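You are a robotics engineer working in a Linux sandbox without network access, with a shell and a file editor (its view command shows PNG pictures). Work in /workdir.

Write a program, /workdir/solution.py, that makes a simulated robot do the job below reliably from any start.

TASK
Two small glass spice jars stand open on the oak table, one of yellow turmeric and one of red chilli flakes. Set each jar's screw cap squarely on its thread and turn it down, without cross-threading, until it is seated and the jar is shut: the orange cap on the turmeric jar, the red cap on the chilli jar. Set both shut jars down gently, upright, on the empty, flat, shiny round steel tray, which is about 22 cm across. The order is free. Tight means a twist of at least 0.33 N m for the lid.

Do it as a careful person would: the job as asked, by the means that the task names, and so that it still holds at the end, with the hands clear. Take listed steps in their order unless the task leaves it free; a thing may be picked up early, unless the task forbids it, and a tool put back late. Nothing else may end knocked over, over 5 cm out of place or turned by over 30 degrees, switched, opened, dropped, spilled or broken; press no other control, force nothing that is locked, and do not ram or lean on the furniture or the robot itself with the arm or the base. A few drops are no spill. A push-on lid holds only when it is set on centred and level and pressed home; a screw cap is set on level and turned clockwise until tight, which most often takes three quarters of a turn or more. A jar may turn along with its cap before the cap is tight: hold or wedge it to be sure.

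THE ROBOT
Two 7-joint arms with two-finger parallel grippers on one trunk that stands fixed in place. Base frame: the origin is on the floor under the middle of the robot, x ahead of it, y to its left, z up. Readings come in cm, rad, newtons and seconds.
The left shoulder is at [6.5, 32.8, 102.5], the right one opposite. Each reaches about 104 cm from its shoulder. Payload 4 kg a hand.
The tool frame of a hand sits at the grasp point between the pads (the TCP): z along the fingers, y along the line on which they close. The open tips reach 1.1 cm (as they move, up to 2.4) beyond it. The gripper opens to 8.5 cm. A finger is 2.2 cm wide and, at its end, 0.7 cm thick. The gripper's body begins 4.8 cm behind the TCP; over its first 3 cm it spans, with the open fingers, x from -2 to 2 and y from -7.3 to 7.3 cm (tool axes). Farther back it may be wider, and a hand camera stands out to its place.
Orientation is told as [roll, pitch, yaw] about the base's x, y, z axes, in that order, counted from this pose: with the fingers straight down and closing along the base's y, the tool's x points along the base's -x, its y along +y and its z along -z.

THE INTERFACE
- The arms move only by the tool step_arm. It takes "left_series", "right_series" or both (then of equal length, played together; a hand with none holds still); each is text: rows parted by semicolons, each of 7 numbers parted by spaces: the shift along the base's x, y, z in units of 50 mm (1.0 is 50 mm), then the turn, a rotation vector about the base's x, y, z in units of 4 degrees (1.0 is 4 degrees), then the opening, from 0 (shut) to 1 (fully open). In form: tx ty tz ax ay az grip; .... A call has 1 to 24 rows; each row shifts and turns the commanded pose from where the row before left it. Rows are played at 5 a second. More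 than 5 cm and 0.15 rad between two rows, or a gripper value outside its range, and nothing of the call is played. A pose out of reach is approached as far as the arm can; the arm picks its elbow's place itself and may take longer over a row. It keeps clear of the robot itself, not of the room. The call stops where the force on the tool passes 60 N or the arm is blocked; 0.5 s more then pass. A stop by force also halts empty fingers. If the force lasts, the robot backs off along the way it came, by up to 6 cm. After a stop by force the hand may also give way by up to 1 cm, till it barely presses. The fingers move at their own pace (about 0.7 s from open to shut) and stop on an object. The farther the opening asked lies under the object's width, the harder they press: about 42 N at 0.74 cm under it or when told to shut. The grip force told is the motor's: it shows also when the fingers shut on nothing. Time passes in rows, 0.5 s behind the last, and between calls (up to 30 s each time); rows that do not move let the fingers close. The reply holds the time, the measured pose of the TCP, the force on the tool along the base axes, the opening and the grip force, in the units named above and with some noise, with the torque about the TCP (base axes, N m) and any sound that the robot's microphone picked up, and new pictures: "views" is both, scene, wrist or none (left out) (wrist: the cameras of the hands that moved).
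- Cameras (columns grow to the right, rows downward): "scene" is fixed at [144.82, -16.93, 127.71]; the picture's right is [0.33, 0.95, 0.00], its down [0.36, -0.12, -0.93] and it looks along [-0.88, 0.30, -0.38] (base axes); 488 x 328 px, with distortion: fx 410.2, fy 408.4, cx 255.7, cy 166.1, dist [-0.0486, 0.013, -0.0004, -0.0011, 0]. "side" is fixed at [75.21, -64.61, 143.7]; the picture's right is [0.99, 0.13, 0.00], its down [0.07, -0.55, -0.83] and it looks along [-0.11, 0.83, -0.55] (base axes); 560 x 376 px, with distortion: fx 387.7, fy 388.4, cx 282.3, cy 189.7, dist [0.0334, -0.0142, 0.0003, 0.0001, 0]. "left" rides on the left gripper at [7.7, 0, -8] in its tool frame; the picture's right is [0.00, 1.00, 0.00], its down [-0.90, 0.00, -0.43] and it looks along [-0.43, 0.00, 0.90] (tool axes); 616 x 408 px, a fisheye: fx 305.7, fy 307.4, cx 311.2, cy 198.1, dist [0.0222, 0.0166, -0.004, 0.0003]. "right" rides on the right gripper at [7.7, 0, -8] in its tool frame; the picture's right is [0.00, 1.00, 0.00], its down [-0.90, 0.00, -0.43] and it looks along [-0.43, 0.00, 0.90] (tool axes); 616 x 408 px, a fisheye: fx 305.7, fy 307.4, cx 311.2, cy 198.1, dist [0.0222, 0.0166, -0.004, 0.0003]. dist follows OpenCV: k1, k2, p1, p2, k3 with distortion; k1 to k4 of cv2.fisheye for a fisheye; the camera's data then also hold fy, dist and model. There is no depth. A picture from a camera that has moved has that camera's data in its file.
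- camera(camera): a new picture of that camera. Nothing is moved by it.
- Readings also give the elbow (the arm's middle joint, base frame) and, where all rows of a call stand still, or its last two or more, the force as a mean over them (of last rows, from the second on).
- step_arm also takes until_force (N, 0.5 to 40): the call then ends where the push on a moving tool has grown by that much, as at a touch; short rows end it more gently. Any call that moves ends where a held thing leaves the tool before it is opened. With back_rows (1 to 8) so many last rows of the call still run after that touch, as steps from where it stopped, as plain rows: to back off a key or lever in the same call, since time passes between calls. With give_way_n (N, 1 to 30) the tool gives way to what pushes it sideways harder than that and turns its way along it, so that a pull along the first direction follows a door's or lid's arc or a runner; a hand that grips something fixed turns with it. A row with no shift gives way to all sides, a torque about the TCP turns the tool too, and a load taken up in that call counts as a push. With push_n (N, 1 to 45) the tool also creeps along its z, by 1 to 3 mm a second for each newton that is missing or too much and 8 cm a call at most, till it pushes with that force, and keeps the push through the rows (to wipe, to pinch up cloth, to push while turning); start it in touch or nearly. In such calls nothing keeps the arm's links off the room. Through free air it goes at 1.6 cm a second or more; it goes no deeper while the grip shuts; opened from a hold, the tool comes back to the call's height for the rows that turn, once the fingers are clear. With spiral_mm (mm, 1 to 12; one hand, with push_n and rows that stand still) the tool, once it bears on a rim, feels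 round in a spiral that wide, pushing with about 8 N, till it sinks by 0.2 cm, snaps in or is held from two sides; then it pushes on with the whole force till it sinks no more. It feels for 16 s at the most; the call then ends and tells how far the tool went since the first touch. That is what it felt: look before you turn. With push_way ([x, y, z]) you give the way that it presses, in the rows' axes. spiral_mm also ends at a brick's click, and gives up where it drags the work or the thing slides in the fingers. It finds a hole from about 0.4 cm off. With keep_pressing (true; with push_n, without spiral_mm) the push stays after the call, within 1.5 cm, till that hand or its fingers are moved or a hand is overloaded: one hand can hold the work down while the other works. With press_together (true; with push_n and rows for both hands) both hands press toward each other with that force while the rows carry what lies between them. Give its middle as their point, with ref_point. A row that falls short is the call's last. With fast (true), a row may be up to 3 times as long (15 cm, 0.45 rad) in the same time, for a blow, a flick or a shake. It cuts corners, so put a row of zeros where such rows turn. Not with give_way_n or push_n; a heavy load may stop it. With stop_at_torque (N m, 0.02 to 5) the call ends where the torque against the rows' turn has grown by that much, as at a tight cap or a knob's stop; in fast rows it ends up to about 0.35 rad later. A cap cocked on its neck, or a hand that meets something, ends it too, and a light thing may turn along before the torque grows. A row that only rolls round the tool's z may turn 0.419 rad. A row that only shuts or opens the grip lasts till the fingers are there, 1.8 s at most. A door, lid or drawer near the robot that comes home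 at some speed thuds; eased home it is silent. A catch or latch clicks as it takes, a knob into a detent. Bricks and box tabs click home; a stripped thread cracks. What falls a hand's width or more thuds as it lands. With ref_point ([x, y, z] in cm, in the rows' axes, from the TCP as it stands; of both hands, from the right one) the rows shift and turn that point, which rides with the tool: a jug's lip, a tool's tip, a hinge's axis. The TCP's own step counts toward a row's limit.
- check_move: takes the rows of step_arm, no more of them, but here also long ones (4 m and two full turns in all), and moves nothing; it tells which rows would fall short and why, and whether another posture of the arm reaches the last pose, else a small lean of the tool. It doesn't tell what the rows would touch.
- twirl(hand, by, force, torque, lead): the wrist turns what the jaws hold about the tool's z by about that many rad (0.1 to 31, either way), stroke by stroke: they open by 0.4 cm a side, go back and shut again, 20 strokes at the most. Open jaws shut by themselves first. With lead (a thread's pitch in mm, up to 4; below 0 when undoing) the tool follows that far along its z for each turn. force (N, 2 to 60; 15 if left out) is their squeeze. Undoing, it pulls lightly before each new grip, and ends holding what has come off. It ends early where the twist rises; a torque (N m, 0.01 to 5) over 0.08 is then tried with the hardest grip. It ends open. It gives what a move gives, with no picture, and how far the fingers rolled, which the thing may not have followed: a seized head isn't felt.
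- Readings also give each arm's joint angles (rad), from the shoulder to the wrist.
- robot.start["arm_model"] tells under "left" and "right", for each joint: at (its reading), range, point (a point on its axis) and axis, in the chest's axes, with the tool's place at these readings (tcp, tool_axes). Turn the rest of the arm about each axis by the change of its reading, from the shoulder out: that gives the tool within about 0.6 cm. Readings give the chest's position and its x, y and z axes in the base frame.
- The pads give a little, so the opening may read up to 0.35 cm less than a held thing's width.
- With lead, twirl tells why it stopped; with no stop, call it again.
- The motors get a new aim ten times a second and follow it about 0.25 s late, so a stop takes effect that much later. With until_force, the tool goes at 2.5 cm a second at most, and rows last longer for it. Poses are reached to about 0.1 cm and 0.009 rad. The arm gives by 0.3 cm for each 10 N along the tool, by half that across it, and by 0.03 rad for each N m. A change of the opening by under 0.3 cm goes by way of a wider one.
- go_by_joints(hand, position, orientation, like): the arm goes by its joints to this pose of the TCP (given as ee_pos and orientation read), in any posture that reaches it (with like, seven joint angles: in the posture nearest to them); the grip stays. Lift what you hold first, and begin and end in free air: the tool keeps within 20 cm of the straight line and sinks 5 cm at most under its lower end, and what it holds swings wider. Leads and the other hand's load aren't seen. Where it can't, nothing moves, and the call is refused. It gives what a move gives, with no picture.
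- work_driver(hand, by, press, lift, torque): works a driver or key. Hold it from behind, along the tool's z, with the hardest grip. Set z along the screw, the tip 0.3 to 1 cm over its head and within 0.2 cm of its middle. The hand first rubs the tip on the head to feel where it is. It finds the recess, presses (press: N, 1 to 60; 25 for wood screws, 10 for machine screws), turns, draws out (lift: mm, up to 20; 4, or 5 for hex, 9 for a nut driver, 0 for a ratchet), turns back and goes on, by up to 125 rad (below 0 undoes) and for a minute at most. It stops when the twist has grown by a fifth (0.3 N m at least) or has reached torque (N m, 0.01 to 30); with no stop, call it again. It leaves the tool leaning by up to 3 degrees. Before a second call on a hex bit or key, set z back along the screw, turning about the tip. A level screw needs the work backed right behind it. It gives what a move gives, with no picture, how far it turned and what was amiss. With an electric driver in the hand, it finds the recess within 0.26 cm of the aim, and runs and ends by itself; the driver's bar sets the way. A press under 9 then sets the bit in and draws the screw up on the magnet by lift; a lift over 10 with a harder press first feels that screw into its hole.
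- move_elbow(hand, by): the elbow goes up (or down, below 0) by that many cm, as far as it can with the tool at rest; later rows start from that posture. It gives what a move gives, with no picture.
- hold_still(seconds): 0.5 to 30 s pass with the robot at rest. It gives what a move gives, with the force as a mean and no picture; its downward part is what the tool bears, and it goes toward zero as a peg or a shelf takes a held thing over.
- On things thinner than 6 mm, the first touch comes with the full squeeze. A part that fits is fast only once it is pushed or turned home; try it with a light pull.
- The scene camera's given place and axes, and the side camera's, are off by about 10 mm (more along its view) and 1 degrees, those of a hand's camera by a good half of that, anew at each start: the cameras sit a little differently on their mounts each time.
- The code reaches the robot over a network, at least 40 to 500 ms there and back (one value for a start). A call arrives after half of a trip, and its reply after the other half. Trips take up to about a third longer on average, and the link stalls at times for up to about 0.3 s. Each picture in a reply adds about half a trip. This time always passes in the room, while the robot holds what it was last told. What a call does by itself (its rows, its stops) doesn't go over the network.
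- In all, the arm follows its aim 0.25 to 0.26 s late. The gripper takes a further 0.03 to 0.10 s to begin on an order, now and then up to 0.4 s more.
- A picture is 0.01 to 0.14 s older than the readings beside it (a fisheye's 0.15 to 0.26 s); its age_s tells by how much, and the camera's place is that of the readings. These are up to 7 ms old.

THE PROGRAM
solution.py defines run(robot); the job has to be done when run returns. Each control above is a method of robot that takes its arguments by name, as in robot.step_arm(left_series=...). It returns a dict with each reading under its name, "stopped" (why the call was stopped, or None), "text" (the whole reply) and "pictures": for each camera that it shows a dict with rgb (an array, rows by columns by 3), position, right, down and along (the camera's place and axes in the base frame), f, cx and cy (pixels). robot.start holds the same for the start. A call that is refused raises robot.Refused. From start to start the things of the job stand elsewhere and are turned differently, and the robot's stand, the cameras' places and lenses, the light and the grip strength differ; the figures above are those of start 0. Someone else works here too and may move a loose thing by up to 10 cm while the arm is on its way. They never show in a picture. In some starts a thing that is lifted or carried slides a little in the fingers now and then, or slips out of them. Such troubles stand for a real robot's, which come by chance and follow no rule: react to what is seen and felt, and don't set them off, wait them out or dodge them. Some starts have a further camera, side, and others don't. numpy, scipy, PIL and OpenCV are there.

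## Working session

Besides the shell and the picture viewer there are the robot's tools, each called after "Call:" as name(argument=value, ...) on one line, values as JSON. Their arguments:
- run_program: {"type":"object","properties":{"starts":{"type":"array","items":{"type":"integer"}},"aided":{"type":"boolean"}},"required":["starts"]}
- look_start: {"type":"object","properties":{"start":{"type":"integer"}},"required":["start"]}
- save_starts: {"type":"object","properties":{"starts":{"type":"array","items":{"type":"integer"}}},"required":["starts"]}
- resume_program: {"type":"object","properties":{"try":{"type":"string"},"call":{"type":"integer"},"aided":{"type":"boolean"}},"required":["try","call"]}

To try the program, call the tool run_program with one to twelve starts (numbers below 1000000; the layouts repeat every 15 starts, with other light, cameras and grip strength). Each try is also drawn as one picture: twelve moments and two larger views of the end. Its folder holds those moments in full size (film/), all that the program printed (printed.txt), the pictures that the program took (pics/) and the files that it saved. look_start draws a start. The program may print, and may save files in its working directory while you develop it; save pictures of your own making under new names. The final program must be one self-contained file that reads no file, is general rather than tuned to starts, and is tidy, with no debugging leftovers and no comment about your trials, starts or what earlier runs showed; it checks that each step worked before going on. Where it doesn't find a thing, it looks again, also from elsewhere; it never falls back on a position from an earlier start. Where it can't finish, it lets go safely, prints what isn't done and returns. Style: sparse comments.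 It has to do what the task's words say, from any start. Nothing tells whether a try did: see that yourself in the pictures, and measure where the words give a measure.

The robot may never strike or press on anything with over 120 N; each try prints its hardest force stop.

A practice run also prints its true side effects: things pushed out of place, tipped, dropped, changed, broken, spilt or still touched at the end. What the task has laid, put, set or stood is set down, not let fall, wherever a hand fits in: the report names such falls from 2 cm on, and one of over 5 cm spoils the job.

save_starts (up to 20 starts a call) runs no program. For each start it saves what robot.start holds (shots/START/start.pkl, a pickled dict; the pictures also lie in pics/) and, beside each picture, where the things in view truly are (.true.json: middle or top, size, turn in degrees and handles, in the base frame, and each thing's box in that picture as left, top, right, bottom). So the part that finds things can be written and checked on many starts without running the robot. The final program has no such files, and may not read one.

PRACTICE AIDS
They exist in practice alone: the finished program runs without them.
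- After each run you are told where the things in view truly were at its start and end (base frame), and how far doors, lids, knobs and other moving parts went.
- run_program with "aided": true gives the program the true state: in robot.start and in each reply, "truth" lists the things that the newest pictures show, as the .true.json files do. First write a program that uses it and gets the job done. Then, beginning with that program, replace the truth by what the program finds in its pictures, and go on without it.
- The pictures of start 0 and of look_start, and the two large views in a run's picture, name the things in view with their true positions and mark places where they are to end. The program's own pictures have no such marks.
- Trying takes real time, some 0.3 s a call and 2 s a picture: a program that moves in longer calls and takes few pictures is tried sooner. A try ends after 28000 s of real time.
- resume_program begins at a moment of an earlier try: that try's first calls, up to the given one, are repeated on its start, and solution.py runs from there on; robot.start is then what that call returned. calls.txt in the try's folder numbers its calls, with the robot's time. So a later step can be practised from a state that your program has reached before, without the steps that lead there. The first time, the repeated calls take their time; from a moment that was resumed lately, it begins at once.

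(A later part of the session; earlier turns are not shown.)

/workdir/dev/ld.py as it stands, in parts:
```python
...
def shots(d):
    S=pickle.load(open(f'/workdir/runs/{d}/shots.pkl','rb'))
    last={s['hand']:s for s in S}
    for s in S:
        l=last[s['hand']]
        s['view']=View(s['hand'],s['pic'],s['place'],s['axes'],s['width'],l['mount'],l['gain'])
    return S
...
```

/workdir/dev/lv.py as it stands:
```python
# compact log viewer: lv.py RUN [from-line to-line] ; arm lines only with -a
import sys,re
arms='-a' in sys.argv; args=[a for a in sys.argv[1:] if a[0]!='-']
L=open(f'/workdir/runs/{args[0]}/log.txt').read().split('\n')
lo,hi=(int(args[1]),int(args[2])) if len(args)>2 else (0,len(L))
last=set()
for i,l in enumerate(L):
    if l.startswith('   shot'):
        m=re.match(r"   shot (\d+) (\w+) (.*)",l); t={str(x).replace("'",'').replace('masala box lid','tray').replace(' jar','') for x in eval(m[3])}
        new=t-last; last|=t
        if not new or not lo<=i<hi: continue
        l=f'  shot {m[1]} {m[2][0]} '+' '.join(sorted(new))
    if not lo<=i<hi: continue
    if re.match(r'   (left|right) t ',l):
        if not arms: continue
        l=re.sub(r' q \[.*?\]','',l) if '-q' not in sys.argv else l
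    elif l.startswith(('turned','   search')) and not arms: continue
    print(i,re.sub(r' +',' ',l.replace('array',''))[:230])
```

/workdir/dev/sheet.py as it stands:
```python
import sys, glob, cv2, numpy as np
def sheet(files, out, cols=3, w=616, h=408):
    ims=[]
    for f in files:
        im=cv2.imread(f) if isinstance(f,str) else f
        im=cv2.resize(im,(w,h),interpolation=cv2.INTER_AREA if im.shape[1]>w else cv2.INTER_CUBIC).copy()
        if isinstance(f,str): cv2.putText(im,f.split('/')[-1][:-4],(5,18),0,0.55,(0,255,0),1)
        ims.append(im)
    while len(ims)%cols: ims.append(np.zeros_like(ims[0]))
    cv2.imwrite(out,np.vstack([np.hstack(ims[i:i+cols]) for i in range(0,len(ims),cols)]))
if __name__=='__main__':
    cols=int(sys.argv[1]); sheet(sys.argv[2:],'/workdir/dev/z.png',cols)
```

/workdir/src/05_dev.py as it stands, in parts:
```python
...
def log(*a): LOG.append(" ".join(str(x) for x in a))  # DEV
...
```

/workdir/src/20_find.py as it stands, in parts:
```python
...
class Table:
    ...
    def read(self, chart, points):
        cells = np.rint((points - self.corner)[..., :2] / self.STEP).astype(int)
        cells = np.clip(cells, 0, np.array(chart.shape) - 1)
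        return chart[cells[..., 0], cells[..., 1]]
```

```bash
cd /workdir && cat src/40_plan.py; grep -h has_slid runs/022*/log.txt | awk '{print $2}' | sort -n | uniq -c
```

```text
# ---------------------------------------------------------------- planning

def jar_grip(foot, heading):
    heading = np.asarray(heading, float)
    place = foot + JAR_GRIP * UP - JAR_AHEAD * toward(heading)
    return np.concatenate([place, np.stack([heading, np.full_like(heading, SIDE_TILT)], -1)], -1)


def cap_grip(foot, heading, tilt):
    lean = np.radians(tilt)
    height = CAP_GRIP - 2.25 * (1 - np.cos(lean)) + 1.1 * np.sin(lean)
    return backed(pose(foot + CAP_H / 2 * UP, heading, tilt), (height - CAP_H / 2) / np.cos(lean))


def gripped_foot(grips, z):
    """Where on the table stands the jar or cap that these grips hold."""
    tilt = grips[..., 4:]
    ahead = np.where(tilt > 50, JAR_AHEAD, (CAP_GRIP - CAP_H / 2) * np.tan(np.radians(np.minimum(tilt, 50))))
    return (grips[..., :3] + ahead * toward(grips[..., 3])) * [1, 1, 0] + z * UP


def over_jar(grips):
    return moved(grips, 11 * UP - 2 * toward(grips[..., 3]))


def over_cap(grips):
    return moved(grips, 6 * UP)


def cap_on_jar(foot, heading):
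    return pose(foot + (CAP_SET + CAP_GRIP) * UP, heading, 0)


def mouth_sight(foot, heading):
    """The pose from which the camera looks straight down into a jar that the other hand holds."""
    return pose(foot + 22.5 * UP - 3.9 * toward(heading), heading, 23)


def ball(radius):
    ways = np.array([way for way in itertools.product((-1, 0, 1), repeat=3) if any(way)])
    return radius * ways / norm(ways, axis=1)[:, None]


def placed(poses, points):
    return poses[..., None, :3] + points @ np.swapaxes(frame(poses), -1, -2)


def dense(start, path):
    return np.vstack([between(a, b, 2.0, 5.0) for a, b in zip([start, *path], path)])


def length(start, path):
    steps = np.diff([start, *path], axis=0)
    return np.sum(norm(steps[:, :3], axis=1) + 0.1 * np.abs(steps[:, 3]))


class Scene:
    """What is known of the table, and the ways and grips that it leaves open."""

    def __init__(self, robot):
        self.refused = robot.Refused
        self.arms = [Arm(robot, hand) for hand in ("left", "right")]
        self.jars = [Jar("turmeric", "yellow", "orange"), Jar("chilli", "red", "red")]
        self.tray = Thing("tray", TRAY_R, TRAY_H, ("steel", TRAY_R, 0.3, 1.1), 0.33)
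        self.table = self.capper = self.holder = None
        self.bad_spots = []

    def things(self, but=None):
        return [thing for thing in self.loose() if thing.foot is not None and thing is not but]

    def loose(self):
        return [self.tray] + self.jars + [jar.cap for jar in self.jars if not jar.capped]

    def other(self, arm):
        return self.arms[arm is self.arms[0]]

    def room(self, poses, points, things, hand=None):
        """For each pose, the gap from these points of a hand to the things and to the other hand."""
        points = placed(poses, points)
        gap = np.full(points.shape[:-1], 5.0)
        for thing in things:
            above = points[..., 2] - thing.foot[2] - thing.height
            gap = np.minimum(gap, np.maximum(apart(points, thing.foot) - thing.radius, 2.5 * above))
        if hand is not None:
            gap = np.minimum(gap, hand.query(points, distance_upper_bound=6)[0] - 0.8)
        return gap.min(-1)

    def clutter_room(self, poses, points):
        points = placed(poses, points)
        return np.where(points[..., 2] < self.table.z + 11, self.table.read(self.table.room, points), 5).min(-1)

    def free_spots(self, thing, gap):
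        """Spots on the bare table at which the thing would stand with this gap all round."""
        cells = np.argwhere(((self.table.edge > 4.5) & (self.table.room > 5))[::8, ::8])
        spots = self.table.corner + np.column_stack([8 * Table.STEP * cells, np.zeros(len(cells))])
        for other in self.things(but=thing):
            spots = spots[apart(spots, other.foot) > other.radius + thing.radius + gap]
        return spots

    def can_stand(self, thing, feet):
        """Which of these feet are on flat ground: the bare table or the floor of the tray."""
        table = self.table
        flat = (table.read(table.edge, feet) > thing.radius + 1) & (table.read(table.room, feet) > thing.radius)
        for other in self.things(but=thing):
            distance = apart(feet, other.foot)
            flat &= (distance > other.radius + thing.radius + 0.6) | (distance < other.radius - thing.radius - 1.5)
        return flat

    def jar_grips(self, arm, jar, feet):
        """The side grips that the arm can take and leave on the jar at these feet, and their costs."""
        offsets = np.arange(-60, 61, 10)
        grips = jar_grip(feet[:, None], bearing(feet - arm.shoulder)[:, None] + offsets).reshape(-1, 5)
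        grips = grips[arm.reaches(grips, 1) & arm.reaches(over_jar(grips), 1)]
        sweep = np.stack([grips, (grips + over_jar(grips)) / 2])
        points = hand_points(FULL_OPENING)
        points = points[placed(jar_grip(np.zeros(3), 0), points)[:, 2] < 13]
        room = self.room(sweep, points, self.things(but=jar)).min(0, initial=5)
        cost = (0.12 * np.abs(arm.skew(grips)) + 5 * np.maximum(3 - room, 0) ** 2
                + 4 * np.maximum(2 - self.clutter_room(grips, points), 0)
                + 3 * np.maximum(arm.stretch(grips) - 66, 0))
        return grips[room > 0.7], cost[room > 0.7]

    def best_cap_grip(self, cap, tilts):
        """The roomiest grip on the cap, and its cost; or None."""
        arm, foot = self.capper, cap.foot
        radial = bearing(foot - arm.shoulder)
        grips = np.array([cap_grip(foot, radial + swing, tilt) for tilt in tilts for swing in range(-120, 121, 15)])
        grips = grips[arm.reaches(grips, 0.3) & arm.reaches(over_cap(grips), 0.3)]
        if not len(grips):
            return None
        sweep, points = np.stack([moved(grips, rise * UP) for rise in (0, 3, 6, 9, 12)]), hand_points(CAP_OPENING)
        room = self.room(sweep, points, self.things(but=cap), self.hand_of(self.holder)).min(0)
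        cost = (0.03 * np.abs(arm.skew(grips)) + 0.1 * grips[:, 4] + 2 * np.maximum(4 - room, 0) ** 2
                + 2 * np.maximum(2 - self.clutter_room(grips, points), 0))
        best = np.where(room > 0.6, cost, np.inf).argmin()
        return (grips[best], cost[best]) if room[best] > 0.6 else None

    def hand_of(self, arm):
        forearm = np.linspace(backed(arm.pose, Arm.HAND)[:3], arm.elbow, 16)[:, None] + ball(5.0)
        return cKDTree(np.vstack([placed(arm.pose, hand_points(round(arm.width))), *forearm]))

    def route(self, arm, start, goal, load=None, worst=ANY_WAY):
        """A clear path of poses, or None. A load is kept low if it can be; an empty hand goes over the jars."""
        points, things, hand = hand_points(round(arm.width)), self.things(but=load), self.hand_of(self.other(arm))
        if isinstance(load, Jar):
            held = drum(JAR_R, load.height) + [JAR_AHEAD, 0, -JAR_GRIP]
            points = np.vstack([hand_points(4), held @ frame(pose(np.zeros(3), 0, SIDE_TILT))])
        elif load:
            points = np.vstack([hand_points(4), drum(CAP_R, CAP_H) + (CAP_GRIP - CAP_H) * UP])
        heights = (14, 15.3, 16.6, 18, 21, 24, 28)[0 if load else 2:]

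        def margins(poses):
            edge = self.table.read(self.table.edge, poses[:, :3]).min() if load else np.inf
            room = self.room(poses, points, things, hand).min()
            return np.array([room, self.clutter_room(poses, points).min(), edge])

        def clear(origin, path, wanted=(1.7, 0.7, 3.2)):
            poses = dense(origin, path)
            return arm.reaches(poses, -0.5).all() and (margins(poses) >= np.minimum(at_ends, wanted)).all()

        def raised(at, height):
            at = moved(at, max(self.table.z + height - at[2], 0) * UP)
            while arm.stretch(at) > arm.FARTHEST - 0.5:
                at = moved(at, 0.5 * toward(bearing(arm.shoulder - at[:3])))
            return at

        def fan(at, wanted):
            top, lean = (28, 0) if load else (42, max(45 - at[4], 0))
            steps = np.random.default_rng(0).uniform([-9, -9, 14, -45, 0], [9, 9, top, 45, lean], (120, 5))
            vias = (raised(at + step * [1, 1, 0, 1, 1], step[2]) for step in steps)
            return [via for via in vias if clear(at, [via], wanted)]

        def risk(path):
            return length(start, path) + 6 * np.sum(~self.can_stand(load, dense(start, path)[:, :3]))

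        def clear_paths():
            if load and abs(start[2] - goal[2]) < 3:
                vias = [(start + goal) / 2 + [x, y, 0, swing, 0] for x, y, swing in
                        itertools.product(range(-18, 19, 6), range(-18, 19, 6), (-20, 0, 20))]
                paths = sorted([[goal]] + [[via, goal] for via in vias], key=risk)[:90]
                yield from (path for path in paths if clear(start, path))
            if worst >= OVER:
                paths = ([raised(start, height), raised(goal, height), goal] for height in heights)
                yield from (path for path in paths if clear(start, path))
            for wanted in [(1.7, 0.7, 3.2), (0.9, 0, 0)] if worst >= ANY_WAY else []:
                pairs = itertools.product(fan(start, wanted), fan(goal, wanted))
                paths = sorted(([*vias, goal] for vias in pairs), key=lambda path: length(start, path))
                yield from (path for path in paths[::len(paths) // 300 + 1] if clear(start, path, wanted))

        at_ends = margins(np.array([start, goal])) - 0.3
        return next(clear_paths(), None)

    def plan_carry(self, arm, jar, end):
        """The cheapest way for this arm to take the jar to a grip: its cost and the grip to begin with; or None."""
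        grips, costs = self.jar_grips(arm, jar, jar.foot[None])
        costs = costs + 0.05 * np.abs(grips[:, 3] - end[3])
        for worst, extra in ((LOW, 0), (OVER, 80)):
            for i in costs.argsort()[:3]:
                start, goal = moved(grips[i], JAR_LIFT * UP), moved(end, JAR_LIFT * UP)
                path = self.route(arm, start, goal, jar, worst)
                if path:
                    return costs[i] + 0.3 * length(start, path) + extra, grips[i]
        return None

    @contextlib.contextmanager
    def supposing(self, jar, hold):
        """Plan for a while as if the holder had the jar in this grip."""
        kept = jar.foot, self.holder.pose, self.holder.width
        jar.foot, self.holder.pose, self.holder.width = gripped_foot(hold, self.table.z), hold, 2 * JAR_R
        yield
        jar.foot, self.holder.pose, self.holder.width = kept

    def fetching_cost(self, jar):
        """The cost of bringing the held jar its cap, or None."""
        pick = apart(jar.foot, jar.cap.foot) > 9 and self.best_cap_grip(jar.cap, [0])
        if not pick:
            return None
        goal = moved(cap_on_jar(jar.foot, self.holder.pose[3]), CAP_HOVER * UP)
        path = self.route(self.capper, moved(pick[0], CAP_LIFT * UP), goal, jar.cap, OVER)
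        return pick[1] + (path[1][2] - goal[2] if path else 40)

    def work_grips(self, jar):
        """A few grips of the holder at which the other hand could cap the jar, with their costs."""
        spots = np.vstack([jar.foot, self.free_spots(jar, 3.0)])
        spots = spots[self.capper.stretch(np.array([cap_on_jar(s + 3 * UP, 0) for s in spots])) < Arm.FARTHEST - 1]
        spots = spots[self.holder.stretch(jar_grip(spots, bearing(spots - self.holder.shoulder))) < 66]
        grips, costs = self.jar_grips(self.holder, jar, spots)
        feet = gripped_foot(grips, self.table.z)
        costs = costs + 0.2 * apart(feet, jar.foot) + 2 * np.maximum(7 - self.table.read(self.table.edge, feet), 0)
        costs += 0.2 * apart(feet, self.tray.foot) + (0 if jar.capped else 0.2 * apart(feet, jar.cap.foot))
        costs += 15 * np.maximum(sum(apart(feet, spot) < 5 for spot in self.bad_spots) - 1, 0)
        found = []
        for i in costs.argsort():
            if len(found) == 8 or (len(found) > 1 and costs[i] > min(found, key=first)[0] + 10):
                break
            if (any(apart(feet[i], foot) + 0.3 * abs(grips[i, 3] - grip[3]) < 4 for _, grip, foot in found)
                    or not self.capper.reaches(mouth_sight(feet[i], grips[i, 3]), 0.5)):
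                continue
            with self.supposing(jar, grips[i]):
                extra = 0.0 if jar.capped else self.fetching_cost(jar)
            if extra is not None:
                found.append((costs[i] + extra, grips[i], feet[i]))
        return sorted(found, key=first)[:4]

    def plan_work(self, jar):
        """Where to cap the jar and which arm brings it there: cost, arm, its first and last grip, holder's grip."""
        plans = []
        for cost, hold, foot in self.work_grips(jar):
            carry = self.plan_carry(self.holder, jar, hold)
            if carry:
                plans.append((cost + carry[0], self.holder, carry[1], hold, hold))
            ends, costs = self.jar_grips(self.capper, jar, foot[None])
            if len(ends) and not (carry and carry[0] < 35):
                end = ends[costs.argmin()]
                carry = self.plan_carry(self.capper, jar, end)
                if carry:
                    plans.append((cost + costs.min() + carry[0] + 20, self.capper, carry[1], end, hold))
        return min(plans, key=first, default=None)

    def tray_grips(self, arm, jar):
        """Grips that stand the jar on the tray, best first; the first jar leaves the near side to the second."""
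        served = next((other for other in self.jars if other is not jar and self.is_served(other)), None)
        rings = (3.0, 5.4, 6.8) if served else (3.0, 5.4)
        feet = self.tray.foot + np.vstack([radius * toward(np.arange(0.0, 360, 30)) for radius in rings])
        grips, costs = self.jar_grips(arm, jar, feet[apart(feet, served.foot) > 6.3] if served else feet)
        feet = gripped_foot(grips, self.table.z)
        if served:
            costs += 0.02 * apart(feet, self.tray.foot) ** 3 + 4 * np.maximum(7.5 - apart(feet, served.foot), 0)
        else:
            costs -= 2 * (feet - self.tray.foot) @ toward(bearing(self.tray.foot - arm.shoulder) + 70 * arm.side)
        return grips[costs.argsort()], np.sort(costs)

    def plan_serving(self, jar):
        """Like plan_work, for a shut jar that can go straight to the tray."""
        plans = []
        for arm in self.arms:
            for end, cost in itertools.islice(zip(*self.tray_grips(arm, jar)), 3):
                carry = self.plan_carry(arm, jar, end)
                if carry:
                    plans.append((cost + carry[0] + 10 * (arm is self.capper), arm, carry[1], None, None))
        return min(plans, key=first, default=None)

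    def is_served(self, jar):
        return bool(jar.tight and jar.foot is not None and self.tray.foot is not None
                    and apart(jar.foot, self.tray.foot) < TRAY_R - JAR_R - 0.9)
      3 -0.5
      6 -0.2
     33 -0.1
     55 -0.0
     19 0.1
      2 0.2
      2 0.3
      2 0.4
      4 0.5
      1 0.7
      1 0.9
      1 1.1
      1 1.2
      1 2.5
```

```bash
cd /workdir && python3 dev/lv.py 022_start57 | cut -c1-220 | grep -n -B14 -A12 "not where" | head -90; ls runs/022_start59; sed -n 105,121p runs/022_start59/log.txt | cut -c1-260
```

```text
40-210  shot 26 r (lid, [77.3, -20.9, 96.4], 76.0, 10) (turmeric, [76.6, -21.0, 92.1], 81.0, 10)
41-211 has_slid -0.5 fit 0.80
42-213  shot 27 r (lid, [76.2, -24.5, 96.4], 75.0, 9) (turmeric, [75.5, -24.5, 92.0], 79.0, 9)
43-214 has_slid -0.5 fit 0.79
44-216  shot 28 r (lid, [74.9, -28.3, 96.2], 72.0, 9) (turmeric, [74.1, -28.3, 91.8], 77.0, 9)
45-217 has_slid -0.5 fit 0.80
46-219  shot 29 r (lid, [72.2, -37.2, 96.1], 68.0, 16) (turmeric, [71.0, -37.2, 91.8], 72.0, 16)
47-220 has_slid 2.5 fit 0.51
48-221 SETBACK the turmeric jar has slid in the fingers
49-223 touched at 1.53
50-228 plans [('turmeric jar', (-11, 'right', ([ 70.61, -37.19, 90.09, -3.28, 70. ]), None, None)), ('chilli jar', (42, 'right', ([85.29, 12.35, 90.09, 29.95, 70. ]), ([63.42, 13.87, 90.09, 19.26, 70. ]), ([63.42, 13.87, 90
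51-229 == take_jar turmeric jar cpu 15
52-232  shot 30 r (lid, [69.2, -37.1, 94.7], 64.0, 0) (turmeric, [69.2, -37.1, 90.2], 69.0, 0)
53-233 relocate turmeric jar [ 68.83 -37.12 85.09] change [-2.28 0.1 0. ] fit 0.80
54:234 SETBACK the turmeric jar is not where it was
55-236 == survey cpu 15
56-263 found tray [ 68.49 -32.48 85.09]
57-266 found turmeric jar [ 69.05 -36.97 85.09]
58-273 found chilli jar [85.72 12.57 85.09]
59-280 found red cap [65.91 4.02 85.09]
60-281 plans [('turmeric jar', (-10, 'right', ([ 68.55, -36.94, 90.09, -3.16, 70. ]), None, None)), ('chilli jar', (40, 'right', ([85.28, 12.32, 90.09, 29.93, 70. ]), ([63.53, 21.69, 90.09, 43.68, 70. ]), ([63.53, 21.69, 90
61-282 == take_jar turmeric jar cpu 21
62-287 relocate turmeric jar [ 68.91 -37.1 85.09] change [-0.14 -0.14 0. ] fit 0.64
63-290 relocate turmeric jar [ 68.93 -37.16 85.09] change [ 0.02 -0.06 0. ] fit 0.55
64-293 == serve turmeric jar cpu 21
65-295  shot 41 l (lid, [69.2, -37.2, 94.7], 64.0, 0) (turmeric, [69.2, -37.2, 90.2], 69.0, 0)
66-296 relocate tray [ 68.42 -32.91 85.09] change [-0.06 -0.43 0. ] fit 0.54
calls.txt
film
film.png
log.txt
pics
printed.txt
shots.pkl
solution.py
   left t 173.2 [ 67.92  15.34  93.61 -31.49  -0.4 ] q [0.255, 0.918, -0.065, 0.766, 0.051, 1.464, 0.251] F [ 0.2 -0.4  0.8] T [0.   0.01 0.01] w 6.02 0.0 
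   shot 17 left [('turmeric jar', [66.1, 34.0, 90.0], -176.0, 0), ('chilli jar', [80.0, 22.9, 90.0], 27.0, 0), ('masala box lid', [69.9, -32.2, 85.6], -4.0, 0), ('lid', [68.0, 15.0, 85.9], -90.0, 0), ('lid', [66.1, 3.9, 85.9], -90.0, 0)]
relocate orange cap [68.11 15.1  85.04] change [ 0.   -0.06  0.  ] fit 0.91
   left t 176.2 [ 68.34  14.92  87.59 -31.49   0.29] q [0.255, 0.96, -0.065, 0.874, 0.052, 1.304, 0.246] F [-1.2 -0.7 -0.4] T [-0.01  0.    0.01] w 6.02 0.1 
   left t 178.2 [ 68.34  14.91  87.63 -31.49   0.29] q [0.255, 0.96, -0.065, 0.874, 0.052, 1.304, 0.246] F [-0.3  0.5  0.3] T [-0.01  0.03  0.01] w 3.88 31.0 
== put_cap_on orange cap cpu 17
   left t 179.9 [ 68.36  14.95  89.36 -31.6    0.29] q [0.255, 0.946, -0.065, 0.845, 0.051, 1.346, 0.246] F [ 0.6 -0.1 -0.1] T [ 0.   -0.01 -0.03] w 1.07 2.4 
   left t 181.2 [ 68.36  14.98  89.63 -31.49   0.52] q [0.253, 0.942, -0.066, 0.845, 0.052, 1.347, 0.248] F [0.1 0.1 1.6] T [ 0.01 -0.03  0.  ] w 0.03 25.5 stopped in row 1 (left hand): the held thing left the tool; the commanded pose is now the measured one
SETBACK the left hand did not get to its place (stopped in row 1 (left hand): the held thing left the tool; the commanded pose is now the measured one)
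   left t 183.3 [ 68.31  14.96  89.35 -31.6    0.29] q [0.255, 0.944, -0.066, 0.848, 0.052, 1.346, 0.246] F [ 0.4  0.  -0.2] T [0.01 0.   0.01] w 6.04 0.1 
   left t 185.4 [ 68.38  14.9   95.33 -31.6    0.29] q [0.258, 0.92, -0.065, 0.709, 0.049, 1.51, 0.25] F [0.7 0.1 0.1] T [ 0.04  0.01 -0.01] w 6.04 0.0 
   left t 190.0 [ 54.79  41.6  118.06  -0.01  42.  ] q [-0.232, -0.047, 0.065, 1.728, -0.281, 0.77, 0.433] F [-0.4 -0.3  0.5] T [-0.02  0.02  0.02] w 6.04 0.2 
   right t 192.2 [65.54 33.34 90.18 48.56 70.08] q [0.75, 1.093, -0.171, 1.239, -0.093, -0.412, 0.239] F [ 0.4 -0.3  0.3] T [0.01 0.02 0.01] w 8.48 0.1 
   right t 194.8 [ 64.19  31.98 101.15  48.56  70.08] q [0.77, 0.88, -0.127, 1.297, -0.154, -0.26, 0.244] F [-0.7  0.6 -0.3] T [ 0.02  0.01 -0.02] w 8.48 0.1 
   right t 200.6 [ 64.07 -35.51 110.37   4.25  70.31] q [-0.192, 0.192, -0.031, 2.201, 0.463, -0.515, -0.332] F [ 0.  -0.5  0.3] T [0.05 0.01 0.08] w 8.48 0.1 
   right t 202.5 [ 64.14 -41.82 111.4    0.07  70.31] q [-0.321, 0.188, -0.023, 2.155, 0.628, -0.496, -0.466] F [-0.2  0.6  0. ] T [-0.01  0.01  0.  ] w 8.48 0.0 
== survey cpu 17
```

```bash
cd /workdir && cat > dev/tilts.py <<'E'
import glob, re, ast, sys
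for f in sorted(glob.glob('runs/0[012]*/log.txt')):
    out=[]
    for line in open(f):
        m=re.match(r'\s+shot (\d+) (\w+) (\[.*\])',line)
        if m:
            try: tr=ast.literal_eval(m.group(3))
            except Exception: continue
            for n,c,y,t in tr:
                if t>=4 and 'jar' in n: out.append((int(m.group(1)),n[:3],c[2],t))
    if out: print(f.split('/')[1], ' '.join(f'{a}:{b}:{c}:{d}' for a,b,c,d in out))
E
python3 dev/tilts.py; python3 dev/lv.py 022_start57 | cut -c1-200 | sed -n 30,42p; ls runs | wc -l
```

```text
012_start3 43:tur:90.1:4
022_start57 26:tur:92.1:10 27:tur:92.0:9 28:tur:91.8:9 29:tur:91.8:16
101 see_cap [64. 25.92 96.33] height 11.24 in hand [-0.35 -2.83] fit 0.63
104 cap height 0.89
106 cap height after spiral -0.67
107  shot 20 l (lid, [64.2, 26.1, 94.8], -1.0, 0)
109 see_cap [64.17 26. 93.73] height 8.64 in hand [-0.18 -2.42] fit 0.61
110 == tighten turmeric jar cpu 12
197  shot 22 l (lid, [64.2, 26.1, 94.5], 97.0, 0)
199 see_cap [64.11 26.09 93.42] height 8.33 in hand [-0.21 -2.05] fit 0.69
200 == serve turmeric jar cpu 12
205 relocate tray [ 68.34 -32.73 85.09] change [-0.12 -0.29 0. ] fit 0.52
210  shot 26 r (lid, [77.3, -20.9, 96.4], 76.0, 10) (turmeric, [76.6, -21.0, 92.1], 81.0, 10)
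211 has_slid -0.5 fit 0.80
213  shot 27 r (lid, [76.2, -24.5, 96.4], 75.0, 9) (turmeric, [75.5, -24.5, 92.0], 79.0, 9)
94
```

```bash
cd /workdir && cat dev/ld.py; grep -l "held thing left" runs/*/log.txt; for f in $(grep -l "held thing left" runs/*/log.txt); do echo $f; grep -B3 "held thing left" $f | grep -E "^==|held" | cut -c1-140; done
```

```text
import sys,glob
_n=__name__; __name__='x'
exec(''.join(open(f).read() for f in sorted(glob.glob('/workdir/src/*.py'))))
__name__=_n
sys.path.insert(0,'/workdir/dev')
from sheet import sheet
def shots(d):
    S=pickle.load(open(f'/workdir/runs/{d}/shots.pkl','rb'))
    last={s['hand']:s for s in S}
    for s in S:
        l=last[s['hand']]
        s['view']=View(s['hand'],s['pic'],s['place'],s['axes'],s['width'],l['mount'],l['gain'])
    return S
def true(s,name,near=None):
    c=[np.array(t[1]) for t in s['truth'] if t[0]==name]
    if near is not None: c.sort(key=lambda a:norm(a-near))
    return c[0] if c else None
def crop(v,pts,half=50,k=5,img=None):
    uv=[v.project(p) for p in pts]; c=uv[0].reshape(-1,2).mean(0).astype(int)
    im=v.rgb[:,:,::-1] if img is None else cv2.cvtColor((img*255).astype(np.uint8),cv2.COLOR_GRAY2BGR)
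    M=np.array([[k,0,k*(half-c[0])],[0,k,k*(half-c[1])]],float)
    im=cv2.warpAffine(im,M,(2*half*k,2*half*k),flags=cv2.INTER_CUBIC)
    for u,col in zip(uv,[(0,255,0),(255,255,0),(255,0,255),(255,255,255)]):
        for x,y in u.reshape(-1,2)@M[:,:2].T+M[:,2]: cv2.circle(im,(int(x),int(y)),1,col,-1)
    return im
def ring(c,r,z): return np.append(c[:2],z)+r*toward(np.arange(0.,360,10))
def scatter(sets,xr,yr,size=560):
    im=np.full((size,size,3),255,np.uint8)
    f=lambda x,y:(((x-xr[0])/(xr[1]-xr[0])*size).astype(int),(size-(y-yr[0])/(yr[1]-yr[0])*size).astype(int))
    for t in np.arange(-2,2,.1):
        a,b=f(np.array([t]),np.array([t]))
        cv2.line(im,(int(a[0]),0),(int(a[0]),size),(225,225,225)); cv2.line(im,(0,int(b[0])),(size,int(b[0])),(225,225,225))
        cv2.putText(im,'%.1f'%t,(int(a[0]),size-3),0,.35,0); cv2.putText(im,'%.1f'%t,(2,int(b[0])),0,.35,0)
    for (x,y),col in sets:
        for a,b in zip(*f(x,y)): cv2.circle(im,(int(a),int(b)),1,col,-1)
    return im
runs/022_start59/log.txt
runs/022_start59/log.txt
== put_cap_on orange cap cpu 17
   left t 181.2 [ 68.36  14.98  89.63 -31.49   0.52] q [0.253, 0.942, -0.066, 0.845, 0.052, 1.347, 0.248] F [0.1 0.1 1.6] T [ 0.01 -0.03  0.
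SETBACK the left hand did not get to its place (stopped in row 1 (left hand): the held thing left the tool; the commanded pose is now the me
```

```bash
cd /workdir && cat > /tmp/a.py <<'E'
exec(open('dev/ld.py').read())
S=shots('022_start57')
for i in range(22,32): print(i,S[i]['tag'],S[i]['hand'],S[i]['place'],S[i]['truth'])
ims=[S[i]['view'].rgb[:,:,::-1] for i in (25,26,28,29)]
cv2.imwrite('/tmp/a.png',np.vstack([np.hstack(ims[:2]),np.hstack(ims[2:])]))
E
python3 /tmp/a.py | cut -c1-250; sed -n 200,235p runs/022_start57/log.txt | cut -c1-200
```

```text
22 tighten turmeric jar left [64.3  26.18 95.47] [('turmeric jar', [64.2, 26.1, 90.0], 101.0, 0), ('chilli jar', [85.8, 12.6, 90.0], 72.0, 0), ('masala box lid', [68.5, -32.5, 85.6], 15.0, 0), ('lid', [64.2, 26.1, 94.5], 97.0, 0), ('lid', [66.0, 4.1,
23 tighten turmeric jar right [63.56 25.71 90.65] [('turmeric jar', [64.2, 26.1, 90.0], 101.0, 0), ('chilli jar', [85.8, 12.6, 90.0], 72.0, 0), ('masala box lid', [68.5, -32.5, 85.6], 15.0, 0), ('lid', [64.2, 26.1, 94.5], 97.0, 0), ('lid', [66.0, 4.1
24 serve turmeric jar left [ 58.1   10.68 116.04] [('turmeric jar', [64.2, 26.1, 90.0], 101.0, 0), ('chilli jar', [85.8, 12.6, 90.0], 72.0, 0), ('masala box lid', [68.5, -32.5, 85.6], 15.0, 0), ('lid', [64.2, 26.1, 94.5], 97.0, 0), ('lid', [66.0, 4.1
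25 serve turmeric jar right [63.56 25.71 90.65] [('turmeric jar', [64.2, 26.1, 90.0], 101.0, 0), ('chilli jar', [85.8, 12.6, 90.0], 72.0, 0), ('masala box lid', [68.5, -32.5, 85.6], 15.0, 0), ('lid', [64.2, 26.1, 94.5], 97.0, 0), ('lid', [66.0, 4.1, 
26 serve turmeric jar right [ 75.97 -21.05  93.16] [('turmeric jar', [76.6, -21.0, 92.1], 81.0, 10), ('chilli jar', [85.8, 12.6, 90.0], 72.0, 0), ('masala box lid', [68.5, -32.5, 85.6], 15.0, 0), ('lid', [77.3, -20.9, 96.4], 76.0, 10), ('lid', [66.0,
27 serve turmeric jar right [ 74.88 -24.55  93.07] [('turmeric jar', [75.5, -24.5, 92.0], 79.0, 9), ('chilli jar', [85.8, 12.6, 90.0], 72.0, 0), ('masala box lid', [68.5, -32.5, 85.6], 15.0, 0), ('lid', [76.2, -24.5, 96.4], 75.0, 9), ('lid', [66.0, 4
28 serve turmeric jar right [ 73.51 -28.35  92.87] [('turmeric jar', [74.1, -28.3, 91.8], 77.0, 9), ('chilli jar', [85.8, 12.6, 90.0], 72.0, 0), ('masala box lid', [68.5, -32.5, 85.6], 15.0, 0), ('lid', [74.9, -28.3, 96.2], 72.0, 9), ('lid', [66.0, 4
29 serve turmeric jar right [ 70.35 -37.14  92.97] [('turmeric jar', [71.0, -37.2, 91.8], 72.0, 16), ('chilli jar', [85.8, 12.6, 90.0], 72.0, 0), ('masala box lid', [68.5, -32.5, 85.6], 15.0, 0), ('lid', [72.2, -37.2, 96.1], 68.0, 16), ('lid', [66.0,
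30 take_jar turmeric jar right [ 68.61 -37.01 100.98] [('turmeric jar', [69.2, -37.1, 90.2], 69.0, 0), ('chilli jar', [85.8, 12.6, 90.0], 72.0, 0), ('masala box lid', [68.5, -32.5, 85.6], 15.0, 0), ('lid', [69.2, -37.1, 94.7], 64.0, 0), ('lid', [66.0
31 survey left [ 55.1   33.58 118.02] [('turmeric jar', [69.2, -37.1, 90.2], 69.0, 0), ('chilli jar', [85.8, 12.6, 90.0], 72.0, 0), ('masala box lid', [68.5, -32.5, 85.6], 15.0, 0), ('lid', [69.2, -37.1, 94.7], 64.0, 0), ('lid', [66.0, 4.1, 85.9], -9
see_cap [64.11 26.09 93.42] height 8.33 in hand [-0.21 -2.05] fit 0.69
== serve turmeric jar cpu 12
   left t 183.7 [64.33 26.12 95.39 24.9   0.  ] q [0.379, 0.771, 0.567, 1.086, -0.386, 1.388, -0.311] F [-0.3 -0.9  0.3] T [-0.02 -0.01 -0.01] w 6.06 0.2 
   left t 185.3 [ 64.38  26.16 101.49  25.01   0.  ] q [0.351, 0.737, 0.565, 0.942, -0.372, 1.546, -0.337] F [-0.3  0.5  0.1] T [0.   0.01 0.01] w 6.06 0.1 
   left t 189.6 [ 58.1   10.68 116.04 -56.74  41.88] q [0.269, 0.236, 0.195, 1.477, -0.707, 1.042, 1.145] F [ 0.1  0.  -0.2] T [ 0.02 -0.03  0.  ] w 6.06 0.1 
   shot 24 left [('turmeric jar', [64.2, 26.1, 90.0], 101.0, 0), ('chilli jar', [85.8, 12.6, 90.0], 72.0, 0), ('masala box lid', [68.5, -32.5, 85.6], 15.0, 0), ('lid', [64.2, 26.1, 94.5], 97.0, 0), ('
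relocate tray [ 68.34 -32.73  85.09] change [-0.12 -0.29  0.  ] fit 0.52
   shot 25 right [('turmeric jar', [64.2, 26.1, 90.0], 101.0, 0), ('chilli jar', [85.8, 12.6, 90.0], 72.0, 0), ('masala box lid', [68.5, -32.5, 85.6], 15.0, 0), ('lid', [64.2, 26.1, 94.5], 97.0, 0), (
   right t 191.2 [63.51 25.76 93.4  25.84 69.9 ] q [0.979, 0.949, 0.014, 1.436, -0.92, -0.621, 0.613] F [ 1.   0.3 -1.7] T [ 0.    0.03 -0.01] w 4.11 44.2 
   right t 210.3 [ 77.24 -17.24  93.13   8.1   69.9 ] q [0.236, 0.796, -0.044, 1.885, -0.183, -0.768, 0.117] F [ 0.6  0.6 -2.4] T [ 0.01  0.   -0.02] w 4.11 45.2 
   right t 212.6 [ 75.97 -21.05  93.16   5.64  69.79] q [0.188, 0.773, -0.035, 1.953, -0.161, -0.81, 0.093] F [ 1.  -0.6 -2.2] T [-0.01  0.05 -0.02] w 4.11 45.2 
   shot 26 right [('turmeric jar', [76.6, -21.0, 92.1], 81.0, 10), ('chilli jar', [85.8, 12.6, 90.0], 72.0, 0), ('masala box lid', [68.5, -32.5, 85.6], 15.0, 0), ('lid', [77.3, -20.9, 96.4], 76.0, 10)
has_slid -0.5 fit 0.80
   right t 214.7 [ 74.88 -24.55  93.07   4.08  70.13] q [0.133, 0.763, -0.031, 2.011, -0.115, -0.859, 0.065] F [-1.   0.4 -2.1] T [ 0.01  0.01 -0.04] w 4.11 44.2 
   shot 27 right [('turmeric jar', [75.5, -24.5, 92.0], 79.0, 9), ('chilli jar', [85.8, 12.6, 90.0], 72.0, 0), ('masala box lid', [68.5, -32.5, 85.6], 15.0, 0), ('lid', [76.2, -24.5, 96.4], 75.0, 9), 
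has_slid -0.5 fit 0.79
   right t 216.9 [ 73.51 -28.35  92.87   1.61  69.9 ] q [0.08, 0.75, -0.021, 2.068, -0.087, -0.899, 0.042] F [-0.2  0.3 -0.5] T [-0.02  0.02  0.01] w 4.11 44.7 
   shot 28 right [('turmeric jar', [74.1, -28.3, 91.8], 77.0, 9), ('chilli jar', [85.8, 12.6, 90.0], 72.0, 0), ('masala box lid', [68.5, -32.5, 85.6], 15.0, 0), ('lid', [74.9, -28.3, 96.2], 72.0, 9), 
has_slid -0.5 fit 0.80
   right t 221.6 [ 70.35 -37.14  92.97  -3.42  69.79] q [-0.061, 0.719, 0.012, 2.173, 0.014, -0.969, -0.007] F [ 0.  -0.2 -1.8] T [ 0.01  0.01 -0.01] w 4.11 44.3 
   shot 29 right [('turmeric jar', [71.0, -37.2, 91.8], 72.0, 16), ('chilli jar', [85.8, 12.6, 90.0], 72.0, 0), ('masala box lid', [68.5, -32.5, 85.6], 15.0, 0), ('lid', [72.2, -37.2, 96.1], 68.0, 16)
has_slid 2.5 fit 0.51
SETBACK the turmeric jar has slid in the fingers
   right t 223.9 [ 70.61 -37.19  91.62  -3.53  69.79] q [-0.059, 0.759, 0.014, 2.166, 0.009, -1.004, -0.005] F [ 0.1 -0.9 -0.2] T [-0.02 -0.01  0.  ] w 4.11 44.1 stopped in row 8 (right hand): the for
touched at 1.53
   left t 227.5 [ 54.97  41.61 117.9   -0.14  42.  ] q [0.077, -0.052, 0.36, 1.735, -0.258, 0.763, 0.412] F [ 0.5 -0.3 -0.8] T [ 0.01 -0.05 -0.01] w 6.06 0.1 
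   right t 229.0 [ 70.61 -37.16  91.62  -3.47  69.79] q [-0.059, 0.759, 0.014, 2.166, 0.01, -1.002, -0.005] F [-0.4  0.9 -0.3] T [ 0.02  0.01 -0.01] w 8.48 0.1 
   right t 231.2 [ 68.61 -37.27 102.65  -3.53  70.02] q [-0.079, 0.443, 0.002, 2.178, 0.03, -0.702, -0.023] F [ 0.  -0.3  0.3] T [-0.05 -0.01  0.01] w 8.48 0.0 
   right t 233.6 [ 63.68 -41.4  111.55   0.18  69.9 ] q [-0.421, 0.176, -0.148, 2.159, 0.588, -0.464, -0.417] F [-0.6  1.   0. ] T [ 0.03 -0.03 -0.05] w 8.48 0.1 
plans [('turmeric jar', (-11, 'right', array([ 70.61, -37.19,  90.09,  -3.28,  70.  ]), None, None)), ('chilli jar', (42, 'right', array([85.29, 12.35, 90.09, 29.95, 70.  ]), array([63.42, 13.87, 90.0
== take_jar turmeric jar cpu 15
   right t 236.7 [ 63.68 -41.39 111.55   0.14  69.9 ] q [-0.421, 0.176, -0.147, 2.159, 0.588, -0.464, -0.415] F [0.5 0.  0.5] T [0. 0. 0.] w 8.48 0.2 
   right t 239.1 [ 68.61 -37.01 100.98  -3.06  69.9 ] q [-0.056, 0.483, 0.028, 2.194, 0.042, -0.757, -0.026] F [ 0.3  0.4 -0.3] T [ 0.    0.   -0.03] w 8.48 0.0 
   shot 30 right [('turmeric jar', [69.2, -37.1, 90.2], 69.0, 0), ('chilli jar', [85.8, 12.6, 90.0], 72.0, 0), ('masala box lid', [68.5, -32.5, 85.6], 15.0, 0), ('lid', [69.2, -37.1, 94.7], 64.0, 0), 
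relocate turmeric jar [ 68.83 -37.12  85.09] change [-2.28  0.1   0.  ] fit 0.80
SETBACK the turmeric jar is not where it was
```

View /tmp/a.png

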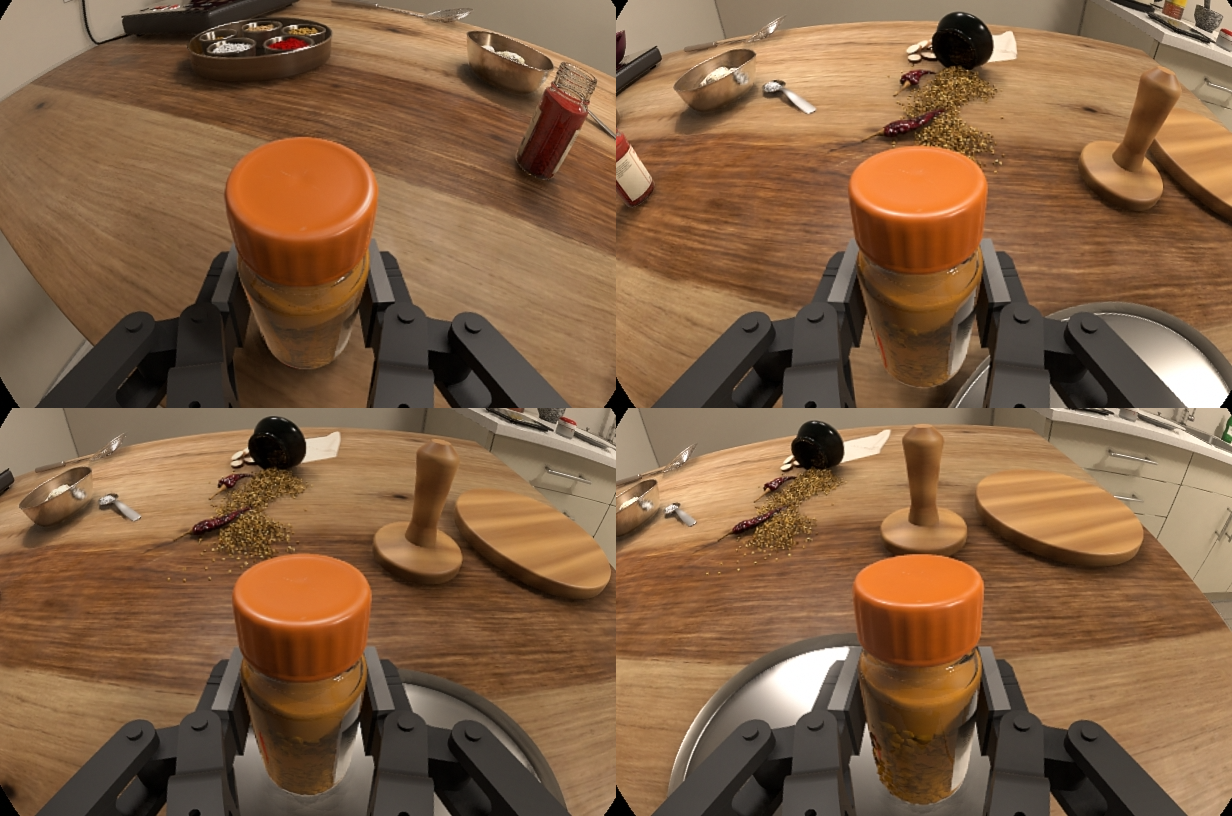

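```bash
cd /workdir && for f in runs/0[12]*/log.txt; do r=$(basename $(dirname $f)); s=$(grep -E "^SETBACK" $f | grep -E "slid|touched|left the tool|between" | cut -c9-60 | tr '\n' '|'); t=$(grep "^touched at" $f | awk '$3>0.75{printf "%s ",$3}'); c=$(grep -B1 -A0 "^cap height [0-9-]" $f >/dev/null; grep "^see_cap" $f | grep -E "height 1[01]\." | sed -E 's/.*in hand \[ *([^ ]+) +([^ ]+) *\].*/\1,\2/' | awk -F, '$2<-2.75||$2>-2.1||$1>0.45||$1<-0.45{printf "%s ",$0}'); [ -n "$s$t$c" ] && echo "$r: $s T:$t C:$c"; done; grep -n "axes" src/20_find.py
```

```text
014_start2: the chilli jar has slid in the fingers|the turmeric jar touched something on its way| T:2.74  C:
015_start25: the turmeric jar touched something on its way|the turmeric jar touched something on its way| T:2.88 2.68  C:
015_start26: the turmeric jar touched something on its way| T:2.86  C:
015_start29: the chilli jar has slid in the fingers|the chilli jar touched something on its way| T:2.57 2.94 0.97  C:
017_start32: the chilli jar touched something on its way|the turmeric jar touched something on its way| T:2.76 2.76  C:
017_start33: the turmeric jar has slid in the fingers|the turmeric jar touched something on its way|the turmeric jar touched something on its way| T:2.72 2.92  C:
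018_start33: the chilli jar has slid in the fingers|the chilli jar touched something on its way|the red cap has slid in the fingers|the chilli jar touched something on its way| T:2.84 3.03  C:-0.03,-2.01 
018_start34: the red cap has slid in the fingers| T: C:
018_start35: the red cap has slid in the fingers| T: C:
019_start33: the chilli jar touched something on its way|the red cap has slid in the fingers|the chilli jar touched something on its way| T:2.90 2.74  C:
019_start35: the red cap has slid in the fingers| T: C:
019_start36: the orange cap has slid in the fingers| T: C:
019_start37: the orange cap has slid in the fingers| T: C:0.51,-2.45 
019_start41: the red cap has slid in the fingers| T: C:-0.51,-2.47 
019_start43: the orange cap has slid in the fingers| T: C:
020_start45:  T: C:-0.5,-2.66 
020_start48:  T: C:-0.47,-2.72 -0.17,-2.76 
020_start51:  T: C:-0.49,-2.65 
021_start52:  T: C:0.63,-2.48 
021_start55: the turmeric jar touched something on its way| T:2.83 2.52  C:
021_start57: the chilli jar touched something on its way|the chilli jar touched something on its way| T:2.93 2.99 0.95  C:
021_start58: the turmeric jar has slid in the fingers|the turmeric jar touched something on its way| T:2.51 2.44  C:
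021_start59: the chilli jar touched something on its way| T:3.02  C:0.27,-2.78 
022_start57: the turmeric jar has slid in the fingers|the chilli jar has slid in the fingers| T:1.53 0.95  C:-0.35,-2.83 -0.27,-2.95 
022_start58: the turmeric jar touched something on its way| T:2.81  C:
022_start59: the turmeric jar has slid in the fingers|the left hand did not get to its place (stopped in r| T: C:
022_start60: the turmeric jar touched something on its way| T:2.96  C:-0.48,-2.53 
022_start61: the chilli jar touched something on its way| T:2.70  C:0.27,-2.77 
022_start62:  T: C:0.04,-2.86 
022_start64:  T: C:-0.18,-2.77 
022_start66: the turmeric jar touched something on its way|the chilli jar has slid in the fingers| T:2.81  C:0.16,-2. 
76:def contrast(views, masks, mark, foot, gap, axes=np.eye(3)):
81:        eye = (view.place - foot) @ axes
83:        uv = view.project(foot + silhouette(eye, *shape, grow) @ axes.T)
```

```bash
cd /workdir && cat dev/06_fault.py.off dev/sub.py dev/build.py dev/lv.py; grep -B6 -A2 "touched something" runs/022_start58/log.txt runs/022_start60/log.txt runs/022_start61/log.txt runs/022_start66/log.txt | grep -E "right t|left t|SETB" | sed -E 's/q \[[^]]*\]//' | cut -c1-190
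```

```text
FAULTS = set(["undo_full", "undo_early", "cap_back", "cap_moved", "jar_moved"])  # DEV
def fault(name):  # DEV
    hit = name in FAULTS; FAULTS.discard(name)  # DEV
    if hit: log("FAULT", name); print("FAULT", name)  # DEV
    return hit  # DEV
def sub(f,*pairs):
    f='/workdir/src/'+f
    s=open(f).read()
    for a,b in pairs:
        assert s.count(a)==1,(f,a,s.count(a))
        s=s.replace(a,b)
    open(f,'w').write(s)
def span(f,a,b,new):
    f='/workdir/src/'+f
    s=open(f).read()
    assert s.count(a)==1,(f,a,s.count(a))
    i=s.index(a); j=s.index(b,i+1) if b else len(s)
    open(f,'w').write(s[:i]+new+s[j:])
import glob,sys,re
src=''.join(open(f).read() for f in sorted(glob.glob('/workdir/src/*.py')))
final=len(sys.argv)>1 and sys.argv[1]=='final'
src=''.join(l for l in src.splitlines(True) if not l.rstrip().endswith('# DEV' if final else '# FINAL')).replace('  # FINAL','')
open('/workdir/solution.py','w').write(src)
compile(src,'solution.py','exec')
print(len(src.splitlines()),'lines')
# compact log viewer: lv.py RUN [from-line to-line] ; arm lines only with -a
import sys,re
arms='-a' in sys.argv; args=[a for a in sys.argv[1:] if a[0]!='-']
L=open(f'/workdir/runs/{args[0]}/log.txt').read().split('\n')
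lo,hi=(int(args[1]),int(args[2])) if len(args)>2 else (0,len(L))
last=set()
for i,l in enumerate(L):
    if l.startswith('   shot'):
        m=re.match(r"   shot (\d+) (\w+) (.*)",l); t={str(x).replace("'",'').replace('masala box lid','tray').replace(' jar','') for x in eval(m[3])}
        new=t-last; last|=t
        if not new or not lo<=i<hi: continue
        l=f'  shot {m[1]} {m[2][0]} '+' '.join(sorted(new))
    if not lo<=i<hi: continue
    if re.match(r'   (left|right) t ',l):
        if not arms: continue
        l=re.sub(r' q \[.*?\]','',l) if '-q' not in sys.argv else l
    elif l.startswith(('turned','   search')) and not arms: continue
    print(i,re.sub(r' +',' ',l.replace('array',''))[:230])
runs/022_start58/log.txt-   left t 393.4 [ 62.46  24.75 116.14 -41.38  41.88]  F [0.  0.3 0.1] T [ 0.01  0.02 -0.02] w 6.06 0.1 
runs/022_start58/log.txt-   right t 395.2 [67.78 33.55 92.93 17.21 69.73]  F [-0.4 -0.3 -2.6] T [ 0.03  0.02 -0.01] w 4.29 39.1 
runs/022_start58/log.txt-   right t 396.7 [67.94 32.36 92.99 17.09 70.02]  F [ 0.9 -0.7  1.4] T [ 0.01 -0.06 -0.04] w 4.51 0.5 stopped in row 1 (right hand): the force on the tool changed by
runs/022_start58/log.txt:SETBACK the turmeric jar touched something on its way
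runs/022_start58/log.txt-   right t 397.9 [67.91 32.38 93.   17.06 70.02]  F [ 0.5 -0.1  1. ] T [ 0.06 -0.04 -0.06] w 4.27 38.2 stopped in row 3 (right hand): the force on the tool changed b
runs/022_start60/log.txt-   right t 74.9 [68.78 39.67 90.31 49.13 70.19]  F [-0.2  0.2  0.3] T [-0.01 -0.02 -0.01] w 4.26 32.0 
runs/022_start60/log.txt-   right t 77.0 [68.84 39.66 93.02 49.06 69.96]  F [-0.4  0.1 -1.9] T [ 0.01  0.03 -0.05] w 4.26 31.5 
runs/022_start60/log.txt-   right t 78.8 [67.08 39.48 93.16 49.87 70.3 ]  F [-0.6  0.4  0.5] T [ 0.    0.02 -0.02] w 4.41 0.1 stopped in row 2 (right hand): the force on the tool changed by 
runs/022_start60/log.txt:SETBACK the turmeric jar touched something on its way
runs/022_start60/log.txt-   right t 80.2 [67.08 39.51 93.18 49.99 70.3 ]  F [-0.7 -0.3  0.9] T [ 0.01 -0.02  0.07] w 4.23 31.7 stopped in row 3 (right hand): the force on the tool changed by
runs/022_start61/log.txt-   left t 356.3 [ 60.88  19.07 115.92 -47.74  42.  ]  F [0.3 0.1 0. ] T [ 0.02  0.03 -0.02] w 6.03 0.1 
runs/022_start61/log.txt-   right t 358.5 [63.27 11.87 92.76  8.   70.07]  F [-0.6 -0.1  0.8] T [0.03 0.03 0.02] w 4.19 33.7 
runs/022_start61/log.txt-   right t 360.2 [63.57 10.33 92.76  7.91 70.19]  F [ 0.1 -0.5  0.1] T [-0.05 -0.02 -0.01] w 4.19 33.7 stopped in row 2 (right hand): the force on the tool changed b
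runs/022_start61/log.txt:SETBACK the chilli jar touched something on its way
runs/022_start61/log.txt-   right t 361.5 [63.59 10.34 92.76  7.9  70.19]  F [ 0.5 -0.2  0.1] T [ 0.03 -0.05 -0.02] w 4.13 33.8 stopped in row 3 (right hand): the force on the tool changed b
runs/022_start66/log.txt-   right t 71.8 [58.61 30.97 90.05 51.18 70.19]  F [-1.1 -0.7  1.8] T [-0.06 -0.08  0.02] w 4.23 25.8 
runs/022_start66/log.txt-   right t 74.1 [58.54 30.86 92.8  51.14 70.31]  F [-0.5 -0.4  2. ] T [-0.02  0.04  0.02] w 4.16 25.7 
runs/022_start66/log.txt-   right t 75.0 [58.59 30.77 92.82 51.11 70.19]  F [ 1.3 -1.   0.8] T [-0.01 -0.04 -0.01] w 4.16 25.0 stopped in row 1 (right hand): the force on the tool changed by
runs/022_start66/log.txt:SETBACK the turmeric jar touched something on its way
runs/022_start66/log.txt-   right t 76.2 [58.59 30.92 92.81 51.15 70.42]  F [ 0.3 -1.2  1.1] T [ 0.06 -0.05 -0.01] w 4.16 26.0 stopped in row 2 (right hand): the force on the tool changed by
```

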